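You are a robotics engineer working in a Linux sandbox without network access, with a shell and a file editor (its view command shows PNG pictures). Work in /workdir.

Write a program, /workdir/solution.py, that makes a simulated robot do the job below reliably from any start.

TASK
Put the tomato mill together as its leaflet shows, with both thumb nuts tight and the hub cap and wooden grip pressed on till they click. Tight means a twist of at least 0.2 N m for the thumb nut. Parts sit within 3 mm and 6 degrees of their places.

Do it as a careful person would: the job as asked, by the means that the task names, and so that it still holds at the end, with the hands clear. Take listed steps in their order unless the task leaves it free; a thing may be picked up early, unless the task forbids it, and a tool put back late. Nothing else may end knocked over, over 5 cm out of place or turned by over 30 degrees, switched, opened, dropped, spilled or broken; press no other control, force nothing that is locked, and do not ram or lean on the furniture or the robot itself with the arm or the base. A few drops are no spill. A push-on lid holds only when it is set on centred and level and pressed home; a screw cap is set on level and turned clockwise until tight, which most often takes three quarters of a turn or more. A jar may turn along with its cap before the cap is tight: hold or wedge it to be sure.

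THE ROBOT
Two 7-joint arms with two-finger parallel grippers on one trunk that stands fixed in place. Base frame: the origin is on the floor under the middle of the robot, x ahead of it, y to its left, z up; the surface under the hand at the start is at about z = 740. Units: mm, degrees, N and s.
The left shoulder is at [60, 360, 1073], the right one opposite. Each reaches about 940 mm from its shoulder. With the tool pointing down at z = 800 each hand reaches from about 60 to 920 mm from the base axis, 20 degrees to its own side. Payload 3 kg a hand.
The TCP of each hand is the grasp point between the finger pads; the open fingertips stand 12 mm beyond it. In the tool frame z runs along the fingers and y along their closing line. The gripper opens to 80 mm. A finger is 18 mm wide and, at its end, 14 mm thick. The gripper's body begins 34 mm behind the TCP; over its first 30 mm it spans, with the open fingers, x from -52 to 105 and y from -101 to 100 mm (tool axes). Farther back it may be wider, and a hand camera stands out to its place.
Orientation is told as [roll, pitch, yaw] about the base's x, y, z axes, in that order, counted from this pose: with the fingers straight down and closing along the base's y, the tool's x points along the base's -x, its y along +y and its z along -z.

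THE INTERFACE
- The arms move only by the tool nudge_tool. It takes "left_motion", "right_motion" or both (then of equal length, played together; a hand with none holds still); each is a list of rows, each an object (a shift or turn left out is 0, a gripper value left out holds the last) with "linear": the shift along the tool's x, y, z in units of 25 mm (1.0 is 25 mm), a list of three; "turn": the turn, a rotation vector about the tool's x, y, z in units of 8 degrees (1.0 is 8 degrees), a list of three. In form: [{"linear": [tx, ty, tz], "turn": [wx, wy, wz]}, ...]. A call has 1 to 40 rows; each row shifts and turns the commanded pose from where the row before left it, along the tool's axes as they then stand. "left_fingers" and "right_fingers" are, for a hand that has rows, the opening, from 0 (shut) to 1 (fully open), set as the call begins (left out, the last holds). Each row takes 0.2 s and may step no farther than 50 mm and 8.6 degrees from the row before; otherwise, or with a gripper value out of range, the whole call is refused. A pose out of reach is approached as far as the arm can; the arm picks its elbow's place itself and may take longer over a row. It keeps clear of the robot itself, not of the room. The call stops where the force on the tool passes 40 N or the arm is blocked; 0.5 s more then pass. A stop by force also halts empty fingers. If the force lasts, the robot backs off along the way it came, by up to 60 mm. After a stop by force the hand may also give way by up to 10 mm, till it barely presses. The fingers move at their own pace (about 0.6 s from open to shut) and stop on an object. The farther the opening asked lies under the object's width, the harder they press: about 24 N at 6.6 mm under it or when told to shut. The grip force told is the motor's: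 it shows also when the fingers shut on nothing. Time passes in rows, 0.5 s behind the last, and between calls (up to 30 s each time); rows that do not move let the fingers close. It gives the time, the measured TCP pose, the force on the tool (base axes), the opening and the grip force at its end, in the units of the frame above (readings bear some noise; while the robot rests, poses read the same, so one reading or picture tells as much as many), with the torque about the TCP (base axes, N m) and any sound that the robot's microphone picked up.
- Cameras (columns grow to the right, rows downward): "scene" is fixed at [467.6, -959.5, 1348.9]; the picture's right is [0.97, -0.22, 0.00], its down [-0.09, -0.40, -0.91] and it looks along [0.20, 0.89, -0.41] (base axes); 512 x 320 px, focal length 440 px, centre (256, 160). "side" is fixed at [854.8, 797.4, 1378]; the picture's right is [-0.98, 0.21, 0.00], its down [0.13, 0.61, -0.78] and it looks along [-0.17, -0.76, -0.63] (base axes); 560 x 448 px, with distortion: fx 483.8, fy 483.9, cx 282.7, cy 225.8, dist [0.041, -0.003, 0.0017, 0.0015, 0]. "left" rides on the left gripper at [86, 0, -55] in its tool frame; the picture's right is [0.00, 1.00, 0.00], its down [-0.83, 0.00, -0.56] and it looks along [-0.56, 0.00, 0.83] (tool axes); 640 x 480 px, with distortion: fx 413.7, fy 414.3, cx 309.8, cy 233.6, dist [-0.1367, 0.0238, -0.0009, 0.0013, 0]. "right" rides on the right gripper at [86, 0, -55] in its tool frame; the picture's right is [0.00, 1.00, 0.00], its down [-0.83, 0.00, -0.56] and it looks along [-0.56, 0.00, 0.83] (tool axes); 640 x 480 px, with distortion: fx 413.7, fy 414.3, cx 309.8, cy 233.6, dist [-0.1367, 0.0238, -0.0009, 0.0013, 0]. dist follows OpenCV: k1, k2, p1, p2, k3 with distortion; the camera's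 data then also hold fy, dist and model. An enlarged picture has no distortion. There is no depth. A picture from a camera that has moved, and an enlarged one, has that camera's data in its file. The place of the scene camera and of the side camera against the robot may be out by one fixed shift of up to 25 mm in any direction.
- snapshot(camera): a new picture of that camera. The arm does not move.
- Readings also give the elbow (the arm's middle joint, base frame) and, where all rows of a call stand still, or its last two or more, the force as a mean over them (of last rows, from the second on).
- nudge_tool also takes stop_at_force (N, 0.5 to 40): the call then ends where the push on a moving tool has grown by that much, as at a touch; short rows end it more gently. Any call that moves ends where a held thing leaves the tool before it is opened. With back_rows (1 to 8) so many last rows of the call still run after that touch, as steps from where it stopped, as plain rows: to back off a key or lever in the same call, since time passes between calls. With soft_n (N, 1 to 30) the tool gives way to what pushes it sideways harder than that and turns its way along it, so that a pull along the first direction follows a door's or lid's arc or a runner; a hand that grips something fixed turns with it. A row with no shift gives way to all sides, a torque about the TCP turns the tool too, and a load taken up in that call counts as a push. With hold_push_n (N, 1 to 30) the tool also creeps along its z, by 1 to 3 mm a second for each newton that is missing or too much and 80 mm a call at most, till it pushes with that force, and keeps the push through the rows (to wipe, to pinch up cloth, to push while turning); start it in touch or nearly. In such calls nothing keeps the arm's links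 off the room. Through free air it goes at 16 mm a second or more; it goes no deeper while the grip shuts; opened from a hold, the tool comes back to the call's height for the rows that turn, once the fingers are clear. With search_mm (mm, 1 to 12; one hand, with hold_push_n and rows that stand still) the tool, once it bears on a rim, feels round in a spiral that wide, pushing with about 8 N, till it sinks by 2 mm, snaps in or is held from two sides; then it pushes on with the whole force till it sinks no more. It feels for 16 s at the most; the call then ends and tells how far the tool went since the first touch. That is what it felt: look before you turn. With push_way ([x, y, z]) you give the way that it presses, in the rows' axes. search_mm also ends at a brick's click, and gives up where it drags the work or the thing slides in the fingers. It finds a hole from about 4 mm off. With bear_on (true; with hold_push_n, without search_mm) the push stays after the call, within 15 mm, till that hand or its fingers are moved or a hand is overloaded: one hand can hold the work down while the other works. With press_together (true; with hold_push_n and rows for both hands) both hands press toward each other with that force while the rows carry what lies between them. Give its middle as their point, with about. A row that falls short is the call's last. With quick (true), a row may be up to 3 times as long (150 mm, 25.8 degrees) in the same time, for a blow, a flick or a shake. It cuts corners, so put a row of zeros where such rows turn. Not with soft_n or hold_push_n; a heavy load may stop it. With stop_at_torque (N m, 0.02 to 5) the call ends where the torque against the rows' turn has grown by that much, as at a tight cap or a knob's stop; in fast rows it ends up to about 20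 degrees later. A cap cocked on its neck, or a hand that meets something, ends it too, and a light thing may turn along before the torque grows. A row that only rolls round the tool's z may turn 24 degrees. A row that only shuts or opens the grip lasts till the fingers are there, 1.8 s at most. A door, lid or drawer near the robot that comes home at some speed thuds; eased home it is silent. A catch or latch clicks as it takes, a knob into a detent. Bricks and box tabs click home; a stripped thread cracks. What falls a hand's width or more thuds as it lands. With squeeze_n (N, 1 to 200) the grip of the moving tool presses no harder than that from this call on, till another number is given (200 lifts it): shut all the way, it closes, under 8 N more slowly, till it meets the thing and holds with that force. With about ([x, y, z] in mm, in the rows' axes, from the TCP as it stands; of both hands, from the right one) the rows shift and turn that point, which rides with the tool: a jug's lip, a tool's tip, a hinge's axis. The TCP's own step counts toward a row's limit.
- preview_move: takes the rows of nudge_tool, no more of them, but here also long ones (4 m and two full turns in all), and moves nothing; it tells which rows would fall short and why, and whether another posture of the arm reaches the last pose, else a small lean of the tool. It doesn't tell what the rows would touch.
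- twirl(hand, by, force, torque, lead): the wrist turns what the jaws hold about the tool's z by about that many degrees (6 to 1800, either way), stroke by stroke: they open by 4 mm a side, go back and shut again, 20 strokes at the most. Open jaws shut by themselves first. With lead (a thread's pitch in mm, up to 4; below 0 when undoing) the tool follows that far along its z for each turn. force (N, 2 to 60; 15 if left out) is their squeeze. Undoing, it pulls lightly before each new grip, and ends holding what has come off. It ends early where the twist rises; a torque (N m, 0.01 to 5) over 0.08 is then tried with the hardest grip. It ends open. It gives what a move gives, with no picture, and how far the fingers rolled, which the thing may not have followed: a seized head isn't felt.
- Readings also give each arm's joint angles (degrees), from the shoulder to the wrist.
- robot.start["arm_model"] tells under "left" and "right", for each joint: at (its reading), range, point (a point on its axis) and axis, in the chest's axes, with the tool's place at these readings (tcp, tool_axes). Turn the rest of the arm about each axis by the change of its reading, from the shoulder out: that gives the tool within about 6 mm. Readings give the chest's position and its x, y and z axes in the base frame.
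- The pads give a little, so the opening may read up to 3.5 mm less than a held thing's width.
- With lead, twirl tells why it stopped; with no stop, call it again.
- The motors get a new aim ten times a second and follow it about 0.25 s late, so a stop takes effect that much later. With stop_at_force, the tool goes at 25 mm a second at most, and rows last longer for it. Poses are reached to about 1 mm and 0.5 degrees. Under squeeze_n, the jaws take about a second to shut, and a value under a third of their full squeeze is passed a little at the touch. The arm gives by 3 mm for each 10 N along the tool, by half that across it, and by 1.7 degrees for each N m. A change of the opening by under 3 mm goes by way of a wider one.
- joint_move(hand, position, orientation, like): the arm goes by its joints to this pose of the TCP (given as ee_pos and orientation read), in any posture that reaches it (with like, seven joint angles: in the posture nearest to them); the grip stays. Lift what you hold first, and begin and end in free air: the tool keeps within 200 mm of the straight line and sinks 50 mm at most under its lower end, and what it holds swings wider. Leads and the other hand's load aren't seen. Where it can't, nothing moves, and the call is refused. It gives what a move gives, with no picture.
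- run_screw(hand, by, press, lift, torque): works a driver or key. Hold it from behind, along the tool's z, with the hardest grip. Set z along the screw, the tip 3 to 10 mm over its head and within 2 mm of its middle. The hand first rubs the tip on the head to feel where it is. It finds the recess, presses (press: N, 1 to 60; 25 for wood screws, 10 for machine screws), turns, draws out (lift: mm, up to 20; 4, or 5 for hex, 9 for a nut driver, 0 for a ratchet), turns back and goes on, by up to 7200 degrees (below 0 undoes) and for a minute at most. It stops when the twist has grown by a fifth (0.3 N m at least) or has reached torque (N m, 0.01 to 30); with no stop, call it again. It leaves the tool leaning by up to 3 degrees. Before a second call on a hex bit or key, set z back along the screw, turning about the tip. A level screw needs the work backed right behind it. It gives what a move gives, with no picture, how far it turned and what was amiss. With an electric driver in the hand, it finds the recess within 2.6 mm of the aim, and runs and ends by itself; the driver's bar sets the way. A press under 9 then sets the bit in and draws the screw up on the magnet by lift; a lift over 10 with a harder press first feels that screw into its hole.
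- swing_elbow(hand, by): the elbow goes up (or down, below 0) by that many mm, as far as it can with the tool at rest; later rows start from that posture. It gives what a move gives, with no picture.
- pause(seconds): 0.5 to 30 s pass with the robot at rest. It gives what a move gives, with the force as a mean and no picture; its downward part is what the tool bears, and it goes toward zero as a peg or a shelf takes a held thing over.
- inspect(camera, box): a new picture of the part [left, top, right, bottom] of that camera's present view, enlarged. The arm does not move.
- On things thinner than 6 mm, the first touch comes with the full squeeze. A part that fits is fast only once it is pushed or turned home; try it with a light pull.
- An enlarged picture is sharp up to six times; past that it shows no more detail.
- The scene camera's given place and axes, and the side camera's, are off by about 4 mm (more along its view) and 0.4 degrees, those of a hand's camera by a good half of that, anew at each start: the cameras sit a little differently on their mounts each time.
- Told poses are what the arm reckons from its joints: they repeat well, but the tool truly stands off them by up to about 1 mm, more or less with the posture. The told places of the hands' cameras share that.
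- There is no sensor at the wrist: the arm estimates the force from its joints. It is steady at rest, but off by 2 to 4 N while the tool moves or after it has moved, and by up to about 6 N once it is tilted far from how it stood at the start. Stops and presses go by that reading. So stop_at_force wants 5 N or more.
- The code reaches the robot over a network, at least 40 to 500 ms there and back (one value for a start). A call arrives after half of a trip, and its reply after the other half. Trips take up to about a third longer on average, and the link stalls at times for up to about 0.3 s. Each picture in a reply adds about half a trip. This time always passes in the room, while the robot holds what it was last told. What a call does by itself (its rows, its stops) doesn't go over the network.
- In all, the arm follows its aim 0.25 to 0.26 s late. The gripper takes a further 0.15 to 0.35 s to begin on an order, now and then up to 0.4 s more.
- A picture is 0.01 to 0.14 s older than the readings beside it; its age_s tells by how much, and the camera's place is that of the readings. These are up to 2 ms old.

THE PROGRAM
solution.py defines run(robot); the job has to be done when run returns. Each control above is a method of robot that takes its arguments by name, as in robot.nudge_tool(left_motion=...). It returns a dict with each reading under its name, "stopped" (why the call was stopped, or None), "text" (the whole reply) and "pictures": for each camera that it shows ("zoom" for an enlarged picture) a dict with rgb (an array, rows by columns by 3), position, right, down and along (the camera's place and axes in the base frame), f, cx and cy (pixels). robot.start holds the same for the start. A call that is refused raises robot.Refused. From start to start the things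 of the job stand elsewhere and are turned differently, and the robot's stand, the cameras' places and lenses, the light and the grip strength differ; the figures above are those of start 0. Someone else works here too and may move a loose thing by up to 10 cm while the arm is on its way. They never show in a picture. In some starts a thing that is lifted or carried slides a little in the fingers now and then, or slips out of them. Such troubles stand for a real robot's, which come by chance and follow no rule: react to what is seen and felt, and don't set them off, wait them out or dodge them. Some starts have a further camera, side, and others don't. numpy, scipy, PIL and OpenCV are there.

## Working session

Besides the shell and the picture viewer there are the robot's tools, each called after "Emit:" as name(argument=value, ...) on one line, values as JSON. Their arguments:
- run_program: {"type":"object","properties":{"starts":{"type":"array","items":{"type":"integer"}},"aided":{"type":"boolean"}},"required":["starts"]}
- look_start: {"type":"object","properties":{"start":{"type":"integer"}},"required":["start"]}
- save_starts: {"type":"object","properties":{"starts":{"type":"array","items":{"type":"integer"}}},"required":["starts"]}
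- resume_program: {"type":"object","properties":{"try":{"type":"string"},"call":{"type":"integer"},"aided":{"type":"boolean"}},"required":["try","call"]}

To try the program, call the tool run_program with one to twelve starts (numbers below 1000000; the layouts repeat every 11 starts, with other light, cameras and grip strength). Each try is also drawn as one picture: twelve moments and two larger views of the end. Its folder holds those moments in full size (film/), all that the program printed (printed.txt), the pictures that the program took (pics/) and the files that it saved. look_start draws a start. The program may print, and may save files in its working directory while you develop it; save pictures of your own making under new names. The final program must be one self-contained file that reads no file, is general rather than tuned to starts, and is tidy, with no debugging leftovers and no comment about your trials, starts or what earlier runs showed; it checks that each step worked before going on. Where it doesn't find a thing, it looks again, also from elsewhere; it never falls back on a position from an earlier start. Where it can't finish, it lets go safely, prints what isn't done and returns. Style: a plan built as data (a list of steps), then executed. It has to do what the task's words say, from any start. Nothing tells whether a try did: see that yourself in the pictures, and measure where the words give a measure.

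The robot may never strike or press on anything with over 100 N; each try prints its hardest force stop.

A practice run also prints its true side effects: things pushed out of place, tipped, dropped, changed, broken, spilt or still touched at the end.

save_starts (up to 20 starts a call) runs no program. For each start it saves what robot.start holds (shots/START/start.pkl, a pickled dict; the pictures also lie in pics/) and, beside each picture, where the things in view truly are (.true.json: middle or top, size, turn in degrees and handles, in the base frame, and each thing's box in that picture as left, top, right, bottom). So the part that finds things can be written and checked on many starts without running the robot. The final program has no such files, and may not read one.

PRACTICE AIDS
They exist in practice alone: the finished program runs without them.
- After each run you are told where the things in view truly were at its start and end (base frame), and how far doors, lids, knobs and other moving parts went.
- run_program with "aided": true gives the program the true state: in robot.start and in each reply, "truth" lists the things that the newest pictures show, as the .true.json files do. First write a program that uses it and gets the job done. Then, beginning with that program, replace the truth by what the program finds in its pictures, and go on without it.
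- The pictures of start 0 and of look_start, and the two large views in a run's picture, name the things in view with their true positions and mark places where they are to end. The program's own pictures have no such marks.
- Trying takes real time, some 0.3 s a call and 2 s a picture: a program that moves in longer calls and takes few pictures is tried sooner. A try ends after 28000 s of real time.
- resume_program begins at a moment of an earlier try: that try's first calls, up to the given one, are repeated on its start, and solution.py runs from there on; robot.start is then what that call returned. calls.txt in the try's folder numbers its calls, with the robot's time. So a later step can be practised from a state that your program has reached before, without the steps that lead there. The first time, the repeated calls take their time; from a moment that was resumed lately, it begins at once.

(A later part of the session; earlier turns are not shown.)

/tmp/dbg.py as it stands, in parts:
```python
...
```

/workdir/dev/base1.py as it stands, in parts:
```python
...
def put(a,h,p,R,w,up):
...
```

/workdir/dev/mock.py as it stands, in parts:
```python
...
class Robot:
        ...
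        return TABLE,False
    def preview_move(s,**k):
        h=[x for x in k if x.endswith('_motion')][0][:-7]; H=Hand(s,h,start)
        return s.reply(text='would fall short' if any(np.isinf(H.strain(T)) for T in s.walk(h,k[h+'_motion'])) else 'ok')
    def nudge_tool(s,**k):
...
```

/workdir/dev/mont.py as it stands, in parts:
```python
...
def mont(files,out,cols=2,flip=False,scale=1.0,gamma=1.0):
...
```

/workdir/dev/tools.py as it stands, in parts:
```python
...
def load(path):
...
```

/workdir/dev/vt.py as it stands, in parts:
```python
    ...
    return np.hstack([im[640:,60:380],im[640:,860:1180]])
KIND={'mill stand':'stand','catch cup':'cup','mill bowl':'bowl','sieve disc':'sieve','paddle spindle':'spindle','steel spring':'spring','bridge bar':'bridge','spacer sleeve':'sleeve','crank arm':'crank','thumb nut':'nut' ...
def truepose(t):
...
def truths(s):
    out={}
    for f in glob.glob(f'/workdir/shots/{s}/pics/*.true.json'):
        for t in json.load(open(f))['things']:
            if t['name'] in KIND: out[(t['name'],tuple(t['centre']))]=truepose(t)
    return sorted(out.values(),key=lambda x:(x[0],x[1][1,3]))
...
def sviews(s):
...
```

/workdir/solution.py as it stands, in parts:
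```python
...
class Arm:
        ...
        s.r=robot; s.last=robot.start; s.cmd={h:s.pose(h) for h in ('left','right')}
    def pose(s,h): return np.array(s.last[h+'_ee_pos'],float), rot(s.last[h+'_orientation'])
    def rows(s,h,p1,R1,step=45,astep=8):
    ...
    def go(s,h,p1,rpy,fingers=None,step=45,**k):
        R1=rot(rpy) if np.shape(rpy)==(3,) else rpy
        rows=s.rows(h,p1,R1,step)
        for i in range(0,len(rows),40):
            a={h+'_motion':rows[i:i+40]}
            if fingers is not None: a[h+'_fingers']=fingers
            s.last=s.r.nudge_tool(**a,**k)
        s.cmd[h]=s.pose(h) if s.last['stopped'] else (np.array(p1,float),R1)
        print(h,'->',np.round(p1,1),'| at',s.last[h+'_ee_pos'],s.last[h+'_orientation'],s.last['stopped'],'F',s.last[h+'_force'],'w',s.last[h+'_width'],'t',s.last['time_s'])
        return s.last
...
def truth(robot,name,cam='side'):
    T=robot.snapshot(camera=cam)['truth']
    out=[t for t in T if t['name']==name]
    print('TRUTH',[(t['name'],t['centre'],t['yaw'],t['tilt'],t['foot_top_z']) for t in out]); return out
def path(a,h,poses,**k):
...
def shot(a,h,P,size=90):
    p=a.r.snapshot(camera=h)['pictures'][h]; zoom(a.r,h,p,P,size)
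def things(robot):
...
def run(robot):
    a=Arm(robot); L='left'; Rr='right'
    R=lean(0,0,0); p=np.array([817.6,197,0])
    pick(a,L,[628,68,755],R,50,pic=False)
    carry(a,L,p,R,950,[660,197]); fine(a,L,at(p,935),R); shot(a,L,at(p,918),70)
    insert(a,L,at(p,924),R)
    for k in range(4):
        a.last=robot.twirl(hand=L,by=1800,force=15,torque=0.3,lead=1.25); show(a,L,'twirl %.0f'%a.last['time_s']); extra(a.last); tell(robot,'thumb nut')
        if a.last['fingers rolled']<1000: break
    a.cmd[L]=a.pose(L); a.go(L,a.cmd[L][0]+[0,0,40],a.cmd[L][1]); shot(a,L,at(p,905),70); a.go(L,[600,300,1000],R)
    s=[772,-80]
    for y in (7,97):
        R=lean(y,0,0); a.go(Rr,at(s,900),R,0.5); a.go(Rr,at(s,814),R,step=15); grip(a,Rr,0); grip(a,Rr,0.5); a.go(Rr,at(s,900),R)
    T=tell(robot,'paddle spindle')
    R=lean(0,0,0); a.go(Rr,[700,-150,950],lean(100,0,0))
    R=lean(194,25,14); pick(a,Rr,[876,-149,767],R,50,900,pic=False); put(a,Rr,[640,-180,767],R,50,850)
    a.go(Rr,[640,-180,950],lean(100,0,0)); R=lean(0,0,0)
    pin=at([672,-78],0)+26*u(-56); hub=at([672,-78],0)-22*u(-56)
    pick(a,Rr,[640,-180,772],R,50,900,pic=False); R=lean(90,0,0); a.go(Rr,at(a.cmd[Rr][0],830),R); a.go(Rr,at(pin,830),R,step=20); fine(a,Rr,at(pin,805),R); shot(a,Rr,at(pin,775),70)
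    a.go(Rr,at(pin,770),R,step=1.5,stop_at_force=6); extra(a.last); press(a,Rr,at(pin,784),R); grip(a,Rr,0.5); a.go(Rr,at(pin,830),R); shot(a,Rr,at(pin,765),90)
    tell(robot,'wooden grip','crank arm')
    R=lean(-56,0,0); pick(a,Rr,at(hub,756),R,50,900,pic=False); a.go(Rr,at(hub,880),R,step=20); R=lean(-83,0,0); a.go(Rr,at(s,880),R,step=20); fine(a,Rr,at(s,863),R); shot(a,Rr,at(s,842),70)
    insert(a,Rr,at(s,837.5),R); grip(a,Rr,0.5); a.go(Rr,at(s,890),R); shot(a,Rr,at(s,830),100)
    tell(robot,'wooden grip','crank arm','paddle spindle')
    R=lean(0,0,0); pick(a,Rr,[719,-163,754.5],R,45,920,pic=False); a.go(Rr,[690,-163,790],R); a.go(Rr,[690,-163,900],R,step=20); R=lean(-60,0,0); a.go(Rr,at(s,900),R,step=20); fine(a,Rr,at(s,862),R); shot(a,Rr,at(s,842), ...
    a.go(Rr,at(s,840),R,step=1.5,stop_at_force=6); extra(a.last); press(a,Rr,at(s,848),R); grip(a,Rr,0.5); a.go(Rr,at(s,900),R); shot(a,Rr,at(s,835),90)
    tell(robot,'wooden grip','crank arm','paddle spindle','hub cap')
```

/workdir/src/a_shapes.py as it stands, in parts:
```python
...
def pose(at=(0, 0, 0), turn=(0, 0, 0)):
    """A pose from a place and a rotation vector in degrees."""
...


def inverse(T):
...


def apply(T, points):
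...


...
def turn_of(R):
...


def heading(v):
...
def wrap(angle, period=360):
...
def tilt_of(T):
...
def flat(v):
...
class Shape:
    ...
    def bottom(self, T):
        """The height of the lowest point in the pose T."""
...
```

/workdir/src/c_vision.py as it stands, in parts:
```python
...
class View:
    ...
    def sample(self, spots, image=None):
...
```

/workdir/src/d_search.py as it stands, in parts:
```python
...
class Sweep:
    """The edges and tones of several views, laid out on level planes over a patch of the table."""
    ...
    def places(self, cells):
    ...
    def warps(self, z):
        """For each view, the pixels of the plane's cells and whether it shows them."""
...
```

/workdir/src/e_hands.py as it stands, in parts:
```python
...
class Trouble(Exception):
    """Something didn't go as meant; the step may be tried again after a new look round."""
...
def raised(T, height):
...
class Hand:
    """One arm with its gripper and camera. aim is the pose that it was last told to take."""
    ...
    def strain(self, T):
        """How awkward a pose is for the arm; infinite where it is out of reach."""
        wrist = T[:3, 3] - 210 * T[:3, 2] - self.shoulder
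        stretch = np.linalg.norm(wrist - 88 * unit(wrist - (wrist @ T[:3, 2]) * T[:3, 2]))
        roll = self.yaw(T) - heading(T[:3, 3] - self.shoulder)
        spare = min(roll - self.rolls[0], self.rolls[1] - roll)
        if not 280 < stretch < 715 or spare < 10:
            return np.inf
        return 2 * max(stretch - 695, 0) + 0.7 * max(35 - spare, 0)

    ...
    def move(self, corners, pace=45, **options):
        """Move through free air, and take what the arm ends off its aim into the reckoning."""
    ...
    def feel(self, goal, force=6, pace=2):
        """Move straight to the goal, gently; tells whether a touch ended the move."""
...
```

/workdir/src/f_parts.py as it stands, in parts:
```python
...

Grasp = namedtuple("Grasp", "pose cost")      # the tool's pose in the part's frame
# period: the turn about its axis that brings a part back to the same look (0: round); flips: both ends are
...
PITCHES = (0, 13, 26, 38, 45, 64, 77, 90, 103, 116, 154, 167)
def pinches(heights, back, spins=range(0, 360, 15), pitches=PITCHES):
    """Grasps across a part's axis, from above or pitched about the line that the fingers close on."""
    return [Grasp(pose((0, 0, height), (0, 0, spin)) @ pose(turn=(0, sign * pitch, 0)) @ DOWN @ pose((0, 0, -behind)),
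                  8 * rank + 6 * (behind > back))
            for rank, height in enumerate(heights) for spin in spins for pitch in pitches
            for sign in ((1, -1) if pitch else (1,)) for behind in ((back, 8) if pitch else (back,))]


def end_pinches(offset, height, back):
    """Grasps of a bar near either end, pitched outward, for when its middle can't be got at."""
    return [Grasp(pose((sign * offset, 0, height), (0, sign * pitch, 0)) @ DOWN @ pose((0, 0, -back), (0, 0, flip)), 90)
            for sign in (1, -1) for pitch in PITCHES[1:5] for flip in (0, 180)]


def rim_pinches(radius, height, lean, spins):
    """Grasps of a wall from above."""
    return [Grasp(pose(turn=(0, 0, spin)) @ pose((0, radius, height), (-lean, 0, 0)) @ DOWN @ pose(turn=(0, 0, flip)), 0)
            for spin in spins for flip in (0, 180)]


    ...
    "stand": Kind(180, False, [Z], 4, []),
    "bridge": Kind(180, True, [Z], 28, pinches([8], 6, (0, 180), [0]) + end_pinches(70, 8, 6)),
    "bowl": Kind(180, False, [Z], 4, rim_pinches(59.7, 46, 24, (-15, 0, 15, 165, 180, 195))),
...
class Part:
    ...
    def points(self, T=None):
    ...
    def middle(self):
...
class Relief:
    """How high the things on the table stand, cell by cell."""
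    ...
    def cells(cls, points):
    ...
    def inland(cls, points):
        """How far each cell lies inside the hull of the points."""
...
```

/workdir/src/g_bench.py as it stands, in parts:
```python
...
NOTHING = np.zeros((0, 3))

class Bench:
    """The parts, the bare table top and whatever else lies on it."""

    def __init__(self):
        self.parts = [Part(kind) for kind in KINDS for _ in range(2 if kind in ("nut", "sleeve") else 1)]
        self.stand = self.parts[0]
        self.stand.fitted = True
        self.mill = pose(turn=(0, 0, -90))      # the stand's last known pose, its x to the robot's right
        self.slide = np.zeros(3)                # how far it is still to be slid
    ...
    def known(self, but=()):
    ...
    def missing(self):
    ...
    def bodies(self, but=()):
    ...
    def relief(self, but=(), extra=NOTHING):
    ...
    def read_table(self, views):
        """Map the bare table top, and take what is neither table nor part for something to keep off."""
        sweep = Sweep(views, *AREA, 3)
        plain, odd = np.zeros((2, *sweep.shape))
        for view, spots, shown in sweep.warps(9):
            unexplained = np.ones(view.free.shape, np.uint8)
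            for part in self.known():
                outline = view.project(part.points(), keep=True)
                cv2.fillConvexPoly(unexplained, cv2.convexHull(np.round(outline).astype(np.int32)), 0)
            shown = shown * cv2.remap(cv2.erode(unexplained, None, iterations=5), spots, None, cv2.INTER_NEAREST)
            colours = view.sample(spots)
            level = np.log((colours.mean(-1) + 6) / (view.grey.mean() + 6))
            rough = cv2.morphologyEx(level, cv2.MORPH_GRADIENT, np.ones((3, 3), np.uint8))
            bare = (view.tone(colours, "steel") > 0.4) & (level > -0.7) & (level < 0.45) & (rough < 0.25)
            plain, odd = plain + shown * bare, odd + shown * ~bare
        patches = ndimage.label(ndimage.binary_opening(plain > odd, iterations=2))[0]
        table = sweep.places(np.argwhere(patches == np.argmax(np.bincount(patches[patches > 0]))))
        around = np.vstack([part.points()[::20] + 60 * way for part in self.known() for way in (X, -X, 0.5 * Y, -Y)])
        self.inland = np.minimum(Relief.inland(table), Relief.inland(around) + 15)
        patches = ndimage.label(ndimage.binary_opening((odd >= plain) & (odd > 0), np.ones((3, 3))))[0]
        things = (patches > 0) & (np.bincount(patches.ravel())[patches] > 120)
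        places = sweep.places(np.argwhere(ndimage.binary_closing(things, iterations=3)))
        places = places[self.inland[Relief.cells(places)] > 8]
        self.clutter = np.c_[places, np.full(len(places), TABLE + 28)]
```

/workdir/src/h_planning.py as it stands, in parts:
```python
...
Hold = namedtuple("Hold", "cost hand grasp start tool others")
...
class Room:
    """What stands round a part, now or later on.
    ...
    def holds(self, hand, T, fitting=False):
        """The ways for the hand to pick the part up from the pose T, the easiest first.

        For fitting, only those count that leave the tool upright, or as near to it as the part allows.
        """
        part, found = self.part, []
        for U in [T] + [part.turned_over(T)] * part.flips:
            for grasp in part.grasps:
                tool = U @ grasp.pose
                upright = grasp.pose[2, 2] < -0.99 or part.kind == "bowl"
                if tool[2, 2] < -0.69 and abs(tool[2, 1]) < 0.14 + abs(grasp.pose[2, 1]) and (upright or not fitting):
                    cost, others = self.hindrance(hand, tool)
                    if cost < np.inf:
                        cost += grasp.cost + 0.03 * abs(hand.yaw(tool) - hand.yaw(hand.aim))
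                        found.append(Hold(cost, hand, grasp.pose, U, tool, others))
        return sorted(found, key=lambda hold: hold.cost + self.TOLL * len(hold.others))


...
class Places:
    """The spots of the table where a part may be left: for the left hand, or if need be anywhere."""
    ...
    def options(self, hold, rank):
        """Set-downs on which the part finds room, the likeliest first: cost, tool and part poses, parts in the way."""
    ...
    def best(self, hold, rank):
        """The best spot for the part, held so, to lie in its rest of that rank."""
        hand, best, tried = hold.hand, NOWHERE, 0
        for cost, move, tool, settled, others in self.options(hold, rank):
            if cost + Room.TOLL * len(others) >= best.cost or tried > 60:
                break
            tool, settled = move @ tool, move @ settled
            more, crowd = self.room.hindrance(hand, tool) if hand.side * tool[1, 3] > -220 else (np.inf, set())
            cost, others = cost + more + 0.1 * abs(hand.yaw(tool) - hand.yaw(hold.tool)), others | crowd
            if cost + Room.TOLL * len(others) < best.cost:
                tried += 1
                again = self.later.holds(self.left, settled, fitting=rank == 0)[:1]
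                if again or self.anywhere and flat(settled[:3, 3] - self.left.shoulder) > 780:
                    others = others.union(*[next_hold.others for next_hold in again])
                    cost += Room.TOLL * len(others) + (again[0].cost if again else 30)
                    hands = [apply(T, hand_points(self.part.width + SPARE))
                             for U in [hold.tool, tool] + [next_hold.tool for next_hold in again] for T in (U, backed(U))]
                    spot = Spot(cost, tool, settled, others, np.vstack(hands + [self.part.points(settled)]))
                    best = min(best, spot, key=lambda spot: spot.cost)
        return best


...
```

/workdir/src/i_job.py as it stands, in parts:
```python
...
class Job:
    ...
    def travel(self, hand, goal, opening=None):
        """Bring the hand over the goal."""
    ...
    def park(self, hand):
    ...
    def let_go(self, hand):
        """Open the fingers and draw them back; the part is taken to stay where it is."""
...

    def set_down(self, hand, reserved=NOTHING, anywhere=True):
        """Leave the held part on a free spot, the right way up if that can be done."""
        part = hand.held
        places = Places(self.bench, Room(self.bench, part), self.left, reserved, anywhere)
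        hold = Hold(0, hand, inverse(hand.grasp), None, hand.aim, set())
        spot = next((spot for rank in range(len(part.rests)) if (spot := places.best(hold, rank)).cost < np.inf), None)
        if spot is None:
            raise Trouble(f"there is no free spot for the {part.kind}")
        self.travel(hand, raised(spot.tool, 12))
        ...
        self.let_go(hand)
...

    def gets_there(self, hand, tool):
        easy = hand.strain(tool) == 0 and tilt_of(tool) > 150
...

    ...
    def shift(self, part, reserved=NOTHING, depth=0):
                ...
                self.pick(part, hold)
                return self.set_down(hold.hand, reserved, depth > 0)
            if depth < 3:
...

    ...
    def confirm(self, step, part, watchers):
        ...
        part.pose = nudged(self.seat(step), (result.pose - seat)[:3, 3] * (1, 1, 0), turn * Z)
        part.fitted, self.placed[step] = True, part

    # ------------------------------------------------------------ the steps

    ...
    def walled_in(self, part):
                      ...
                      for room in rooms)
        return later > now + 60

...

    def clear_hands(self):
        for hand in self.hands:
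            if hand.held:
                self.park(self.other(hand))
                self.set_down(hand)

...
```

```bash
cd /workdir; export OMP_NUM_THREADS=1 OPENBLAS_NUM_THREADS=1; cat > dev/v9.py <<'E'
exec(open('/workdir/dev/vt.py').read())
ims=[]
for s in (0,1,3,4,8,9):
    views=sviews(s); sweep=Sweep(views,(440,-420),(1020,560),2)
    tot=np.zeros((*sweep.shape,3)); cnt=1e-3
    for view,spots,shown in sweep.warps(0):
        tot+=view.sample(spots)/view.grey*120*shown[...,None]; cnt=cnt+shown
    im=np.clip(tot/cnt[...,None],0,255).astype(np.uint8)[:,:,::-1].copy()
    inl,cl=pickle.load(open(f'dev/cache_{s}.pkl','rb'))
    P=sweep.places(np.moveaxis(np.indices(sweep.shape),0,-1)); I=inl[Relief.cells(P)]
    im[(I>1)&(I<4)]=(0,255,0); im[(I>17)&(I<21)]=(0,0,255)
    ims.append(im[::-1,::-1].copy())
mont(ims,'v/d.png',2)
E
python3 dev/v9.py
```

```text
(no output)
```

View /workdir/v/d.png

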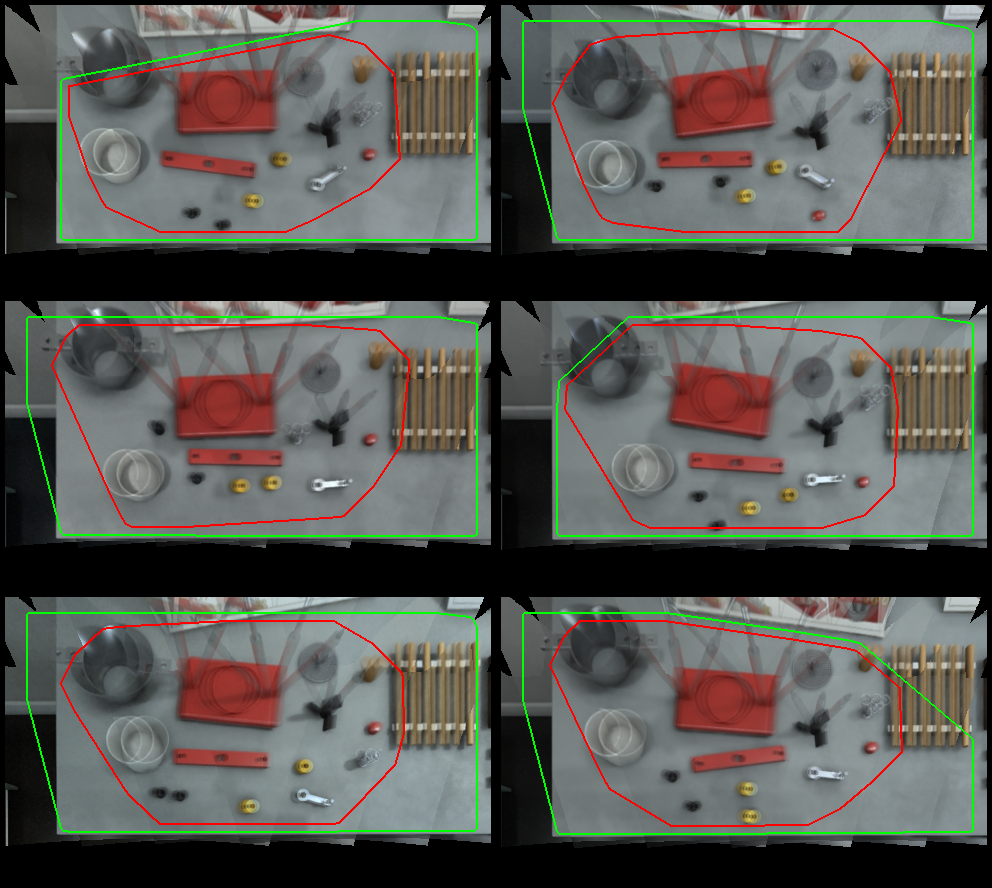

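```bash
cd /workdir; export OMP_NUM_THREADS=1 OPENBLAS_NUM_THREADS=1; python3 - <<'E'
p='src/g_bench.py'; s=open(p).read()
a=s.index("        around = np.vstack"); b=s.index("        patches = ndimage.label(ndimage.binary_opening((odd")
s=s[:a]+'''        points = np.vstack([part.points() for part in self.known()])[:, :2]
        around = np.array(list(itertools.product(*zip(points.min(0) - (70, 160), points.max(0) + (25, 10)))))
        self.inland = np.minimum(Relief.inland(table), Relief.inland(around))
'''+s[b:]
open(p,'w').write(s)
E
rm dev/cache_*; grep -B3 -A2 'hands close' mk/3.txt mk/5.txt | uniq | cut -c1-140 | head -60; tail -32 mk/3.txt | head -12; head -12 mk/8.txt; head -40 mk/2.txt
```

```text
mk/3.txt-   104 bring_on   ['bowl', 'left']  42s cpu 0.9  tool [712. 108. 864.] yaw -73 lean 24
mk/3.txt-   104 carry_out  ['bowl', 'left']  47s cpu 1.0  tool [705. 106. 907.] yaw -73 lean 24
mk/3.txt-   153 pick       ['sieve', 'right']  20s cpu 0.3  tool [872. -68. 778.] yaw 191 lean 26
mk/3.txt:   !! hands close right
mk/3.txt-   174 set_down   ['right', 'right']  14s cpu 1.4  tool [603. 209. 808.] yaw 191 lean 26
mk/3.txt:   !! hands close right
mk/3.txt-   188 pick       ['sieve', 'left']  22s cpu 0.4  tool [615. 212. 774.] yaw -34 lean 0
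mk/3.txt-   151 bring_on   ['sieve', 'left']  77s cpu 5.6  tool [769. 125. 841.] yaw -43 lean 0
--
mk/3.txt-   395 pick       ['sleeve', 'left']  15s cpu 0.2  tool [741. 289. 776.] yaw -70 lean 0
mk/3.txt-   367 bring_on   ['sleeve', 'left']  63s cpu 6.3  tool [767. 203. 890.] yaw -43 lean 0
mk/3.txt-   367 carry_out  ['sleeve', 'left']  67s cpu 6.4  tool [767. 203. 935.] yaw -43 lean 0
mk/3.txt:   !! hands close left
mk/3.txt:   !! hands close right
mk/3.txt-   435 pick       ['spring', 'right']  17s cpu 0.3  tool [743. -22. 793.] yaw 55 lean 26
mk/3.txt-   452 set_down   ['right', 'right']  9s cpu 0.8  tool [716. -45. 823.] yaw 55 lean 26
--
mk/5.txt-   347 pick       ['sleeve', 'left']  17s cpu 0.3  tool [686. 207. 776.] yaw -52 lean 0
mk/5.txt-   347 bring_on   ['sleeve', 'left']  38s cpu 0.8  tool [770. 182. 890.] yaw -48 lean 0
mk/5.txt-   347 carry_out  ['sleeve', 'left']  42s cpu 0.9  tool [770. 182. 935.] yaw -48 lean 0
mk/5.txt:   !! hands close left
mk/5.txt-   390 pick       ['spring', 'right']  17s cpu 0.3  tool [ 689. -164.  794.] yaw 6 lean 0
mk/5.txt-   407 set_down   ['right', 'right']  9s cpu 0.7  tool [711. -59. 825.] yaw 26 lean 0
   550 carry_out  ['nut', 'left']  117s cpu 0.9  tool [772.  48. 962.] yaw -43 lean 0
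   666 pick       ['nut', 'left']  13s cpu 0.2  tool [648.  94. 769.] yaw 16 lean 0
   666 bring_on   ['nut', 'left']  31s cpu 0.6  tool [766. 203. 924.] yaw -43 lean 0
   666 carry_out  ['nut', 'left']  111s cpu 0.7  tool [766. 203. 962.] yaw -43 lean 0
   778 pick       ['crank', 'left']  13s cpu 0.2  tool [650. -61. 770.] yaw -56 lean 0
   778 bring_on   ['crank', 'left']  32s cpu 0.7  tool [769. 125. 921.] yaw -58 lean 0
   778 carry_out  ['crank', 'left']  37s cpu 0.7  tool [769. 125. 966.] yaw -58 lean 0
   814 pick       ['cap', 'right']  16s cpu 0.2  tool [ 740. -164.  768.] yaw 72 lean 0
   831 set_down   ['right', 'right']  9s cpu 0.8  tool [681. -99. 800.] yaw 72 lean 0
   840 pick       ['cap', 'left']  20s cpu 0.3  tool [681. -99. 769.] yaw -33 lean 0
   814 bring_on   ['cap', 'left']  64s cpu 3.8  tool [770. 125. 933.] yaw -43 lean 0
   814 carry_out  ['cap', 'left']  68s cpu 3.9  tool [770. 125. 978.] yaw -43 lean 0
     0 survey     ['left']  16s cpu 0.2  tool [ 460.  340. 1103.] yaw 0 lean 0
    17 pick       ['bridge', 'left']  16s cpu 0.2  tool [694. 130. 768.] yaw -93 lean 0
    34 set_down   ['left', 'left']  0s cpu 0.3  tool [694. 130. 768.] yaw -93 lean 0
stand: there is no free spot for the bridge
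    34 set_down   ['left', 'left']  0s cpu 0.3  tool [694. 130. 768.] yaw -93 lean 0
stand: there is no free spot for the bridge
    34 set_down   ['left', 'left']  0s cpu 0.3  tool [694. 130. 768.] yaw -93 lean 0
stand: there is no free spot for the bridge
    34 set_down   ['left', 'left']  0s cpu 0.3  tool [694. 130. 768.] yaw -93 lean 0
stand: there is no free spot for the bridge
    34 set_down   ['left', 'left']  0s cpu 0.3  tool [694. 130. 768.] yaw -93 lean 0
stand: there is no free spot for the bridge
     0 survey     ['left']  16s cpu 0.2  tool [ 460.  340. 1103.] yaw 0 lean 0
    17 pick       ['sleeve', 'left']  16s cpu 0.3  tool [638. 131. 776.] yaw 28 lean 0
    33 set_down   ['left', 'left']  10s cpu 0.7  tool [641. -29. 807.] yaw 28 lean 0
    43 pick       ['bridge', 'left']  16s cpu 0.3  tool [684. 114. 768.] yaw -90 lean 0
    60 set_down   ['left', 'left']  10s cpu 0.5  tool [621. 211. 799.] yaw -90 lean 0
    70 drag       ['left']  25s cpu 0.4  tool [724. 118. 955.] yaw 83 lean 0
     0 carry_out  ['stand', 'left']  94s cpu 15.5  tool [724. 118. 955.] yaw 83 lean 0
    94 pick       ['cup', 'left']  16s cpu 0.2  tool [668. 290. 804.] yaw -86 lean 0
    94 bring_on   ['cup', 'left']  34s cpu 1.0  tool [730. 114. 808.] yaw -92 lean 0
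    94 carry_out  ['cup', 'left']  39s cpu 1.1  tool [730. 114. 853.] yaw -92 lean 0
   133 pick       ['bowl', 'left']  19s cpu 0.3  tool [793. 306. 800.] yaw -67 lean 24
   133 bring_on   ['bowl', 'left']  43s cpu 0.8  tool [711. 100. 864.] yaw -77 lean 24
   133 carry_out  ['bowl', 'left']  47s cpu 0.9  tool [704.  98. 907.] yaw -77 lean 24
   184 pick       ['bridge', 'left']  18s cpu 0.3  tool [621. 211. 768.] yaw -90 lean 0
   202 set_down   ['left', 'left']  11s cpu 0.7  tool [751. 331. 799.] yaw -150 lean 0
   212 pick       ['spindle', 'right']  20s cpu 0.2  tool [782. -60. 828.] yaw -47 lean 0
   233 set_down   ['right', 'right']  11s cpu 0.9  tool [641. 161. 859.] yaw -27 lean 0
   245 pick       ['grip', 'right']  15s cpu 0.2  tool [ 871. -174.  788.] yaw 46 lean 13
   260 set_down   ['right', 'right']  12s cpu 1.2  tool [578. -42. 819.] yaw 46 lean 13
   272 pick       ['crank', 'right']  14s cpu 0.2  tool [702. -24. 770.] yaw 41 lean 0
   286 set_down   ['right', 'right']  14s cpu 1.2  tool [581. 211. 801.] yaw 181 lean 0
   301 pick       ['sieve', 'right']  15s cpu 0.2  tool [888. -62. 773.] yaw 205 lean 38
   317 set_down   ['right', 'right']  10s cpu 0.5  tool [711. -54. 801.] yaw 205 lean 38
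   327 pick       ['sieve', 'left']  24s cpu 0.3  tool [723. -48. 774.] yaw 55 lean 0
   180 bring_on   ['sieve', 'left']  190s cpu 48.7  tool [770. 113. 841.] yaw -47 lean 0
   180 carry_out  ['sieve', 'left']  194s cpu 48.8  tool [770. 113. 886.] yaw -47 lean 0
   375 pick       ['spindle', 'left']  17s cpu 0.2  tool [641. 161. 828.] yaw -12 lean 0
   375 bring_on   ['spindle', 'left']  35s cpu 0.7  tool [770. 113. 898.] yaw -47 lean 0
   375 carry_out  ['spindle', 'left']  39s cpu 0.8  tool [770. 113. 943.] yaw -47 lean 0
   414 pick       ['sleeve', 'left']  16s cpu 0.3  tool [641. -29. 776.] yaw -32 lean 0
   414 bring_on   ['sleeve', 'left']  37s cpu 1.0  tool [767.  35. 890.] yaw -47 lean 0
   414 carry_out  ['sleeve', 'left']  41s cpu 1.1  tool [767.  35. 935.] yaw -47 lean 0
   455 pick       ['sleeve', 'left']  18s cpu 0.3  tool [582. 158. 776.] yaw -52 lean 0
   455 bring_on   ['sleeve', 'left']  39s cpu 0.9  tool [772. 191. 890.] yaw -47 lean 0
   455 carry_out  ['sleeve', 'left']  44s cpu 0.9  tool [772. 191. 935.] yaw -47 lean 0
   499 pick       ['spring', 'right']  16s cpu 0.3  tool [ 812. -142.  794.] yaw 56 lean 13
   515 set_down   ['right', 'right']  9s cpu 0.7  tool [709. -62. 825.] yaw 56 lean 13
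   524 pick       ['spring', 'left']  20s cpu 0.3  tool [712. -58. 794.] yaw 26 lean 0
   499 bring_on   ['spring', 'left']  69s cpu 4.1  tool [770. 113. 897.] yaw -17 lean 0
   499 carry_out  ['spring', 'left']  73s cpu 4.2  tool [770. 113. 942.] yaw -17 lean 0
```

```bash
cd /workdir; export OMP_NUM_THREADS=1 OPENBLAS_NUM_THREADS=1; cat > dev/v9.py <<'E'
exec(open('/workdir/dev/vt.py').read())
ims=[]
for s in (3,9,2,10):
    views=sviews(s); sweep=Sweep(views,(700,-280),(960,-100),0.75)
    b=Bench()
    for k,T in truths(s): b.put(next(p for p in b.missing() if p.kind==k),T)
    b.read_table(views)
    view,spots,shown=sweep.warps(15)[-1]
    im=np.clip(view.sample(spots)/view.grey*120,0,255).astype(np.uint8)[:,:,::-1].copy()
    for q in (b.clutter[:,:2]-sweep.low)/sweep.cell:
        cv2.circle(im,(int(q[1]),int(q[0])),0,(0,255,0))
    ims.append(im[::-1,::-1].copy())
    print(s,sorted({(tuple(t['centre']),tuple(t['size'])) for f in glob.glob(f'shots/{s}/pics/*.true.json') for t in json.load(open(f))['things'] if 'rod' in t['name'] or 'rack' in t['name']})[-2:], b.clutter[b.clutter[:,1]<-100,1].max())
mont(ims,'v/d.png',4)
E
python3 dev/v9.py
```

```text
3 [((810.0, -303.0, 758.0), (12.0, 190.0, 12.0)), ((810.0, -276.0, 758.0), (12.0, 190.0, 12.0))] -197.5
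9 [((810.0, -249.0, 758.0), (12.0, 190.0, 12.0)), ((810.0, -222.0, 758.0), (12.0, 190.0, 12.0))] -194.5
2 [((810.0, -249.0, 758.0), (12.0, 190.0, 12.0)), ((810.0, -222.0, 758.0), (12.0, 190.0, 12.0))] -197.5
10 [((810.0, -249.0, 758.0), (12.0, 190.0, 12.0)), ((810.0, -222.0, 758.0), (12.0, 190.0, 12.0))] -194.5
```

View /workdir/v/d.png

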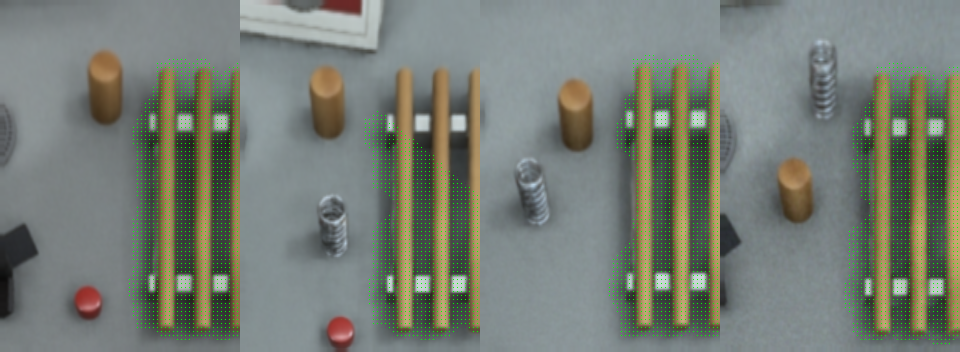

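```bash
cd /workdir; export OMP_NUM_THREADS=1 OPENBLAS_NUM_THREADS=1; python3 - <<'E'
p='src/g_bench.py'; s=open(p).read()
a=s.index("        patches = ndimage.label(ndimage.binary_opening(plain > odd")
s=s[:a]+'''        places = sweep.places(np.moveaxis(np.indices(sweep.shape), 0, -1))
        points = np.vstack([part.points() for part in self.known()])[:, :2]
        among = Relief.inland(points)[Relief.cells(places)] > 0
        table = patches_within(ndimage.binary_opening(plain > odd, iterations=2), among, 30)
        around = np.array(list(itertools.product(*zip(points.min(0) - (70, 160), points.max(0) + (25, 10)))))
        self.inland = np.minimum(Relief.inland(places[table]), Relief.inland(around))
        things = ndimage.binary_opening((odd >= plain) & (odd > 0), np.ones((3, 3)))
        things = ndimage.binary_closing(patches_within(things, self.inland[Relief.cells(places)] > 25, 100), iterations=3)
        heights = np.where(ndimage.binary_erosion(things, iterations=3), 27, 12)       # a rim may be mere shadow
        self.clutter = np.c_[places[things], TABLE + heights[things]]
'''
s=s.replace('''class Bench:''','''def patches_within(mask, region, least):
    """The connected patches of the mask that have at least so many cells within the region."""
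    patches, count = ndimage.label(mask)
    return mask & (np.bincount(patches[region], minlength=count + 1)[patches] >= least)


class Bench:''')
open(p,'w').write(s)

p='src/e_hands.py'; s=open(p).read()
s=s.replace('''        if not 280 < stretch < 715 or spare < 10:''','''        apart = flat(T[:3, 3] - 200 * T[:3, 2] - self.home[:3, 3] * (1, -1, 1))      # from the other hand at rest
        if not 280 < stretch < 715 or spare < 10 or apart < 245:''')
open(p,'w').write(s)

p='src/h_planning.py'; s=open(p).read()
s=s.replace(" if hand.side * tool[1, 3] > -220 else (np.inf, set())","")
open(p,'w').write(s)

p='src/i_job.py'; s=open(p).read()
a=s.index('    def set_down(self'); b=s.index('    def gets_there')
s=s[:a]+'''    def free_spot(self, hand):
        """A spot for the held part, where it stands the right way up if that can be done."""
        part = hand.held
        places = Places(self.bench, Room(self.bench, part), self.left, NOTHING, True)
        hold = Hold(0, hand, inverse(hand.grasp), None, hand.aim, set())
        for rank in range(len(part.rests)):
            if (spot := places.best(hold, rank)).cost < np.inf:
                return spot
        raise Trouble(f"there is no free spot for the {part.kind}")

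    def set_down(self, hand, spot):
        part = hand.held
        tool = raised(spot.tool, TABLE - part.shape.bottom(spot.tool @ hand.grasp))
        self.travel(hand, raised(tool, 12))
        hand.move([raised(tool, 12)], 20)
        if not hand.feel(raised(tool, -6)):
            raise Trouble(f"the {part.kind} didn't meet the table")
        hand.feel(raised(hand.aim, 0.5), 20)
        self.let_go(hand)
        part.pose = spot.settled

'''+s[b:]
s=s.replace("return self.set_down(hold.hand, reserved, depth > 0)","return self.set_down(hold.hand, spot)")
s=s.replace("                self.set_down(hand)","                self.set_down(hand, self.free_spot(hand))")
s=s.replace('''        part.fitted, self.placed[step] = True, part
''','''        part.fitted, self.placed[step] = True, part
        self.park(self.right)
''')
s=s.replace('''    def clear_hands(self):
''','''    def clear_hands(self):
        if not self.right.held:
            self.park(self.right)
''')
open(p,'w').write(s)
E
python3 dev/v9.py; rm -f dev/cache_*; cat > dev/mk.sh <<'E'
export OMP_NUM_THREADS=1 OPENBLAS_NUM_THREADS=1
cd /workdir; opt=$1; shift
echo "$@" | tr ' ' '\n' | xargs -P2 -I{} sh -c "timeout 500 python3 dev/mock.py {} v $opt > mk/{}.txt 2>&1"
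for i in "$@"; do echo "== $i: moves $(grep -c set_down mk/$i.txt): $(grep -B1 set_down mk/$i.txt | grep pick | sed "s/.*\['\(.*\)', '\(.\).*'\].*/\1-\2/" | tr '\n' ' ')"; grep -v '^ *[0-9]' mk/$i.txt | uniq | cut -c1-150 | grep -v 'put together' | head -14; done
E
sh dev/mk.sh x 0 1 2 3 4 5 6 7 8 9 10
```

```text
3 [((810.0, -303.0, 758.0), (12.0, 190.0, 12.0)), ((810.0, -276.0, 758.0), (12.0, 190.0, 12.0))] -197.5
9 [((810.0, -249.0, 758.0), (12.0, 190.0, 12.0)), ((810.0, -222.0, 758.0), (12.0, 190.0, 12.0))] -194.5
2 [((810.0, -249.0, 758.0), (12.0, 190.0, 12.0)), ((810.0, -222.0, 758.0), (12.0, 190.0, 12.0))] -197.5
10 [((810.0, -249.0, 758.0), (12.0, 190.0, 12.0)), ((810.0, -222.0, 758.0), (12.0, 190.0, 12.0))] -194.5
== 0: moves 8: bridge-l spindle-r grip-r crank-l sieve-r spring-r nut-r cap-r 
START 0 time 1007 calls 527 pics 146 cpu 82 fitted 13
== 1: moves 0: 
stand: neither hand can get at the bridge
Not done: stand, cup, bowl, sieve, spindle, sleeve, sleeve, spring, bridge, nut, nut, crank, cap, grip
START 1 time 102 calls 61 pics 24 cpu 19 fitted 0
== 2: moves 6: sleeve-l bridge-l spindle-r grip-r sieve-r spring-r 
START 2 time 925 calls 487 pics 140 cpu 84 fitted 13
== 3: moves 8: bridge-l sieve-r spindle-r sleeve-l sleeve-l spring-r cap-r grip-r 
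START 3 time 990 calls 527 pics 146 cpu 68 fitted 13
== 4: moves 3: sieve-r spindle-r spring-r 
bridge: neither hand can get at the bridge
Not done: bridge, nut, nut, crank, cap, grip
START 4 time 535 calls 320 pics 99 cpu 36 fitted 7
== 5: moves 6: bridge-l spindle-r bridge-l sieve-r spring-r grip-r 
START 5 time 936 calls 490 pics 140 cpu 85 fitted 13
== 6: moves 6: bridge-l sieve-r spindle-r spring-r cap-r grip-r 
START 6 time 939 calls 490 pics 140 cpu 56 fitted 13
== 7: moves 5: bridge-l spindle-r sieve-r spring-r grip-r 
START 7 time 902 calls 473 pics 137 cpu 73 fitted 13
== 8: moves 6: bridge-l spindle-r sieve-r spring-r cap-r grip-r 
START 8 time 930 calls 490 pics 140 cpu 63 fitted 13
== 9: moves 6: bridge-l sieve-r spindle-r spring-r cap-r grip-r 
START 9 time 943 calls 490 pics 140 cpu 57 fitted 13
== 10: moves 7: bridge-l sleeve-l sieve-r spindle-r sleeve-r spring-r grip-r 
START 10 time 959 calls 508 pics 143 cpu 55 fitted 13
```

```bash
cd /workdir; export OMP_NUM_THREADS=1 OPENBLAS_NUM_THREADS=1; cat > /tmp/dbg.py <<'E'
_ps=Job.plan_shift
def ps(self,part,reserved,anywhere):
    try: return _ps(self,part,reserved,anywhere)
    except Trouble:
        room=Room(self.bench,part,True); places=Places(self.bench,room,self.left,reserved,anywhere)
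        hs=[h for hand in self.hands for h in room.holds(hand,part.pose)]
        print('none',part.kind,[(round(h.cost),h.hand.name,[o.kind for o in h.others],len(places.options(h,0)),places.best(h,0).cost) for h in hs[:5]], self.bench.slide)
        h=room.relief.heights[0]-740
        im=np.dstack([np.clip(self.bench.inland*3,0,120),np.clip(places.space*3,0,150),np.clip(h*8,0,255)]).astype(np.uint8)[::-1,::-1].copy(); cv2.imwrite(f'v/d{S}.png',im)
        sys.exit()
Job.plan_shift=ps
_w=Job.walled_in
def w(self,part):
    r=_w(self,part)
    if part.kind=='bridge': print('walled',r,[[(round(h.cost),h.hand.name) for hand in self.hands for h in Room(self.bench,part,True,l).holds(hand,part.pose)] for l in (False,True)])
    return r
Job.walled_in=w
E
for s in 1 4; do timeout 550 python3 dev/mock.py $s v d 2>&1 | uniq | grep -E 'none|walled' | head -4 & done; wait; python3 dev/mont.py v/d.png v/d1.png v/d4.png -c 2 -s 1
```

```text
none bridge [] [-56.73218997   5.51893301   0.        ]
walled False [[], []]
walled False [[], []]
none bridge [] [0. 0. 0.]
```

View /workdir/v/d.png

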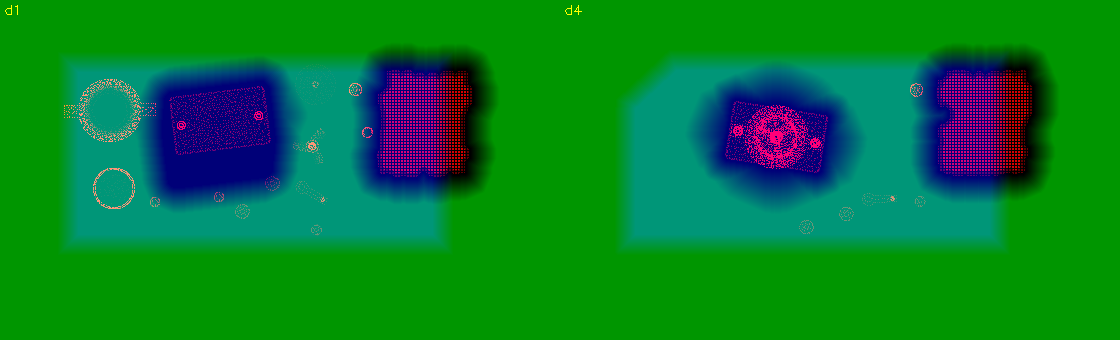

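```bash
cd /workdir; export OMP_NUM_THREADS=1 OPENBLAS_NUM_THREADS=1; python3 - <<'E'
p='src/f_parts.py'; s=open(p).read()
s=s.replace('''Grasp = namedtuple("Grasp", "pose cost")      # the tool's pose in the part's frame''','''Grasp = namedtuple("Grasp", "pose cost fits")       # the tool's pose in the part's frame; fits: good for fitting it''')
s=s.replace('''                  8 * rank + 6 * (behind > back))''','''                  8 * rank + 6 * (behind > back), pitch == 0)''')
a=s.index('def end_pinches'); b=s.index('def rim_pinches')
s=s[:a]+'''def bar_pinches(offsets, height, back):
    """Grasps across a bar, at its middle or, when that can't be got at, farther along."""
    return [Grasp(pose((sign * offset, 0, height), (0, sign * pitch, 0)) @ DOWN @ pose((0, 0, -back), (0, 0, flip)),
                  1.3 * offset + pitch, offset == pitch == 0)
            for offset in offsets for sign in (1, -1) for pitch in PITCHES[:5] for flip in (0, 180)]


'''+s[b:]
s=s.replace("pinches([8], 6, (0, 180), [0]) + end_pinches(70, 8, 6)","bar_pinches((0, 12, 25, 45, 70), 8, 6)")
s=s.replace('''@ DOWN @ pose(turn=(0, 0, flip)), 0)
            for spin''','''@ DOWN @ pose(turn=(0, 0, flip)),
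                  0, True) for spin''')
open(p,'w').write(s)
p='src/h_planning.py'; s=open(p).read()
s=s.replace('''        """The ways for the hand to pick the part up from the pose T, the easiest first.

        For fitting, only those count that leave the tool upright, or as near to it as the part allows.
        """''','''        """The ways for the hand to pick the part up from the pose T, the easiest first."""''')
s=s.replace('''                upright = grasp.pose[2, 2] < -0.99 or part.kind == "bowl"
''','').replace("(upright or not fitting)","(grasp.fits or not fitting)")
open(p,'w').write(s)
p='src/i_job.py'; s=open(p).read()
s=s.replace("return later > now + 60","return later > now + 40")
open(p,'w').write(s)
E
sh dev/mk.sh x 1 4 0 5
```

```text
== 1: moves 6: bridge-l sleeve-l spindle-r sieve-r spring-r grip-r 
START 1 time 925 calls 485 pics 140 cpu 44 fitted 13
== 4: moves 5: bridge-l sieve-r spindle-r spring-r grip-r 
START 4 time 905 calls 470 pics 137 cpu 35 fitted 13
== 0: moves 8: bridge-l spindle-r grip-r crank-l sieve-r spring-r nut-r cap-r 
START 0 time 1007 calls 527 pics 146 cpu 75 fitted 13
== 5: moves 6: bridge-l spindle-r bridge-l sieve-r spring-r grip-r 
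START 5 time 935 calls 489 pics 140 cpu 71 fitted 13
```

```bash
cd /workdir; ls runs/016_start0/pics | head -8; cat > dev/wrap.py <<'E'


# ================= development wrapper
import sys, time, pickle, traceback
_KIND={'mill stand':'stand','catch cup':'cup','mill bowl':'bowl','sieve disc':'sieve','paddle spindle':'spindle','steel spring':'spring','bridge bar':'bridge','spacer sleeve':'sleeve','crank arm':'crank','thumb nut':'nut','hub cap':'cap','wooden grip':'grip'}
class _D: t=0.0; n=0; calls=0; truth=[]; fits=[]; log=None; job=None; depth=0
def _log(*a):
    _D.log.write('%6.1f #%d '%(_D.t,_D.calls)+' '*_D.depth+' '.join(str(x) for x in a)+'\n'); _D.log.flush()
def _r(v,n=1): return '('+','.join('%.*f'%(n,x) for x in np.ravel(v))+')'
def _kind(shape): return next((k for k in SHAPES if SHAPES[k] is shape),'FINGER' if shape is FINGER else 'PALM')
def _true(kind,at):
    c=[t for t in _D.truth if _KIND.get(t['name'])==kind]
    if not c: return ''
    t=min(c,key=lambda t:np.linalg.norm(np.array(t['centre'])-at))
    return 'TRUE %s y%s t%s z%s'%(_r(t['centre'],0),t['yaw'],t['tilt'],_r(t['foot_top_z'],0))
_call=Hand.call
def _hcall(self,control,**k):
    try: r=_call(self,control,**k)
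    except Exception as e:
        _log('REFUSED',control,self.name,str(e)[:300]); raise
    _D.t=r.get('time_s',_D.t); _D.calls+=1
    if r.get('pictures'):
        _D.n+=len(r['pictures'])
        if r.get('truth'): _D.truth=r['truth']
    n=self.name
    if control=='twirl': _log('twirl',repr(r['text'][-700:]),{x:r[x] for x in r if x in('fingers rolled','strokes')},_r(r[n+'_ee_pos']),r[n+'_width'])
    elif control=='preview_move':
        if 'fall short' in r['text']: _log('preview',n,r['text'][:200].replace('\n',' '))
    elif control=='nudge_tool':
        extra={a:(round(b,2) if isinstance(b,float) else b) for a,b in k.items() if not a.endswith('_motion')}
        _log('.',n[0],len(k[n+'_motion']),extra or '',_r(r[n+'_ee_pos']),_r(r[n+'_orientation']),'F',_r(r[n+'_force']),'w',r[n+'_width'],('STOP '+r['stopped'][:110]) if r['stopped'] else '',('HEARD '+str(r['heard'])) if r.get('heard') else '')
    return r
Hand.call=_hcall
_look=Hand.look
def _hlook(self,points=None):
    v=_look(self,points); v.serial=_D.n; v.zoom=points is not None; return v
Hand.look=_hlook
_fit=fit
def fit(bodies,views,spread,others=(),spans=(5,2,1),axes=None,near=None):
    r=_fit(bodies,views,spread,others,spans,axes,near)
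    f=sys._getframe(1); who=f.f_code.co_name; up=f.f_back.f_code.co_name
    if up=='search': return r
    k=_kind(bodies[0][0]); names=lambda bs:[(_kind(s),T) for s,T in bs]
    _D.fits.append(dict(t=_D.t,who=who,up=up,bodies=names(bodies),others=names(others),spread=spread,spans=spans,axes=axes,near=near is not None,result=tuple(r),
        views=[dict(serial=v.serial,zoom=v.zoom,hand=v.hand,tool=v.tool,opening=v.opening,camera=v.camera,grey=v.grey,blockers=names(v.blockers)) for v in views]))
    d=(r.pose-bodies[0][1])[:3,3]
    if up!='recheck' or (r.shown>.3 and (r.quality<.45 or flat(d)>2.5)):
        _log('fit%d'%(len(_D.fits)-1),who,up if who=='refit' else '',k+'+'*(len(bodies)>1)+'~'*(near is not None),[v.hand[0]+str(v.serial) for v in views],'e%.2f c%.2f s%.2f'%r[1:],'d',_r(d),_r(turn_of(r.pose@inverse(bodies[0][1]))),'mid',_r(apply(r.pose,bodies[0][0].middle)),'y%.1f t%.1f'%(heading(r.pose[:3,0]),tilt_of(r.pose)),_true(k,r.pose[:3,3]))
    return r
def _trace(cls,name,result=False):
    f=getattr(cls,name)
    def g(self,*a,**k):
        _log('>',name,*[x.kind if hasattr(x,'kind') else x.name if hasattr(x,'name') else x.hand.name if hasattr(x,'hand') and hasattr(x.hand,'name') else '' for x in a]); _D.depth+=1
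        try:
            r=f(self,*a,**k)
            if result: _log('<',name,_r(r))
            return r
        except Trouble as e:
            if not hasattr(e,'logged'): e.logged=1; _log('TROUBLE',e)
            raise
        finally:
            _D.depth-=1
            if name=='carry_out': pickle.dump(_D.fits,open('fits.pkl','wb'))
    setattr(cls,name,g)
for _n in _TRACED:
    if hasattr(Job,_n.rstrip('=')): _trace(Job,_n.rstrip('='),_n.endswith('='))
_search=Bench.search
def _bsearch(self,views):
    before=self.missing(); _search(self,views)
    for p in before: _log('search',p.kind,[v.serial for v in views],'NOT FOUND' if p.pose is None else _r(p.middle())+' y%.0f t%.0f'%(heading(p.pose[:3,0]),tilt_of(p.pose)))
    _D.fits.append(dict(t=_D.t,who='search',missing=[p.kind for p in before],parts=[(p.kind,p.pose,p.fitted) for p in self.parts],views=[dict(serial=v.serial,zoom=v.zoom,hand=v.hand,tool=v.tool,opening=v.opening,camera=v.camera,grey=v.grey,blockers=[(_kind(s),T) for s,T in v.blockers]) for v in views]))
Bench.search=_bsearch
_run=run
def run(robot):
    _D.log=open('log.txt','w')
    try: _run(robot)
    except Exception:
        print(traceback.format_exc()[-1500:]); _log(traceback.format_exc())
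    pickle.dump(_D.fits,open('fits.pkl','wb'))
    print('sim time %.0f, calls %d, cpu %.0f'%(_D.t,_D.calls,time.process_time()))
E
cat > dev/build.sh <<'E'
cd /workdir; cat src/[a-z]_*.py > solution.py
if [ "$1" != final ]; then
echo "_TRACED='carry_out survey pick set_down drag bring_on watch line_up lower= gap= confirm let_go screw_on press_on withdraw true_up review rescue settle'.split()" >> solution.py
cat dev/wrap.py >> solution.py; [ -n "$1" ] && echo "$1" >> solution.py; fi
python3 -c "import ast;ast.parse(open('solution.py').read())"
E
sh dev/build.sh "TRIES=2"
```

```text
000_left.json
000_left.png
000_right.json
000_right.png
000_scene.json
000_scene.png
000_side.json
000_side.png
```

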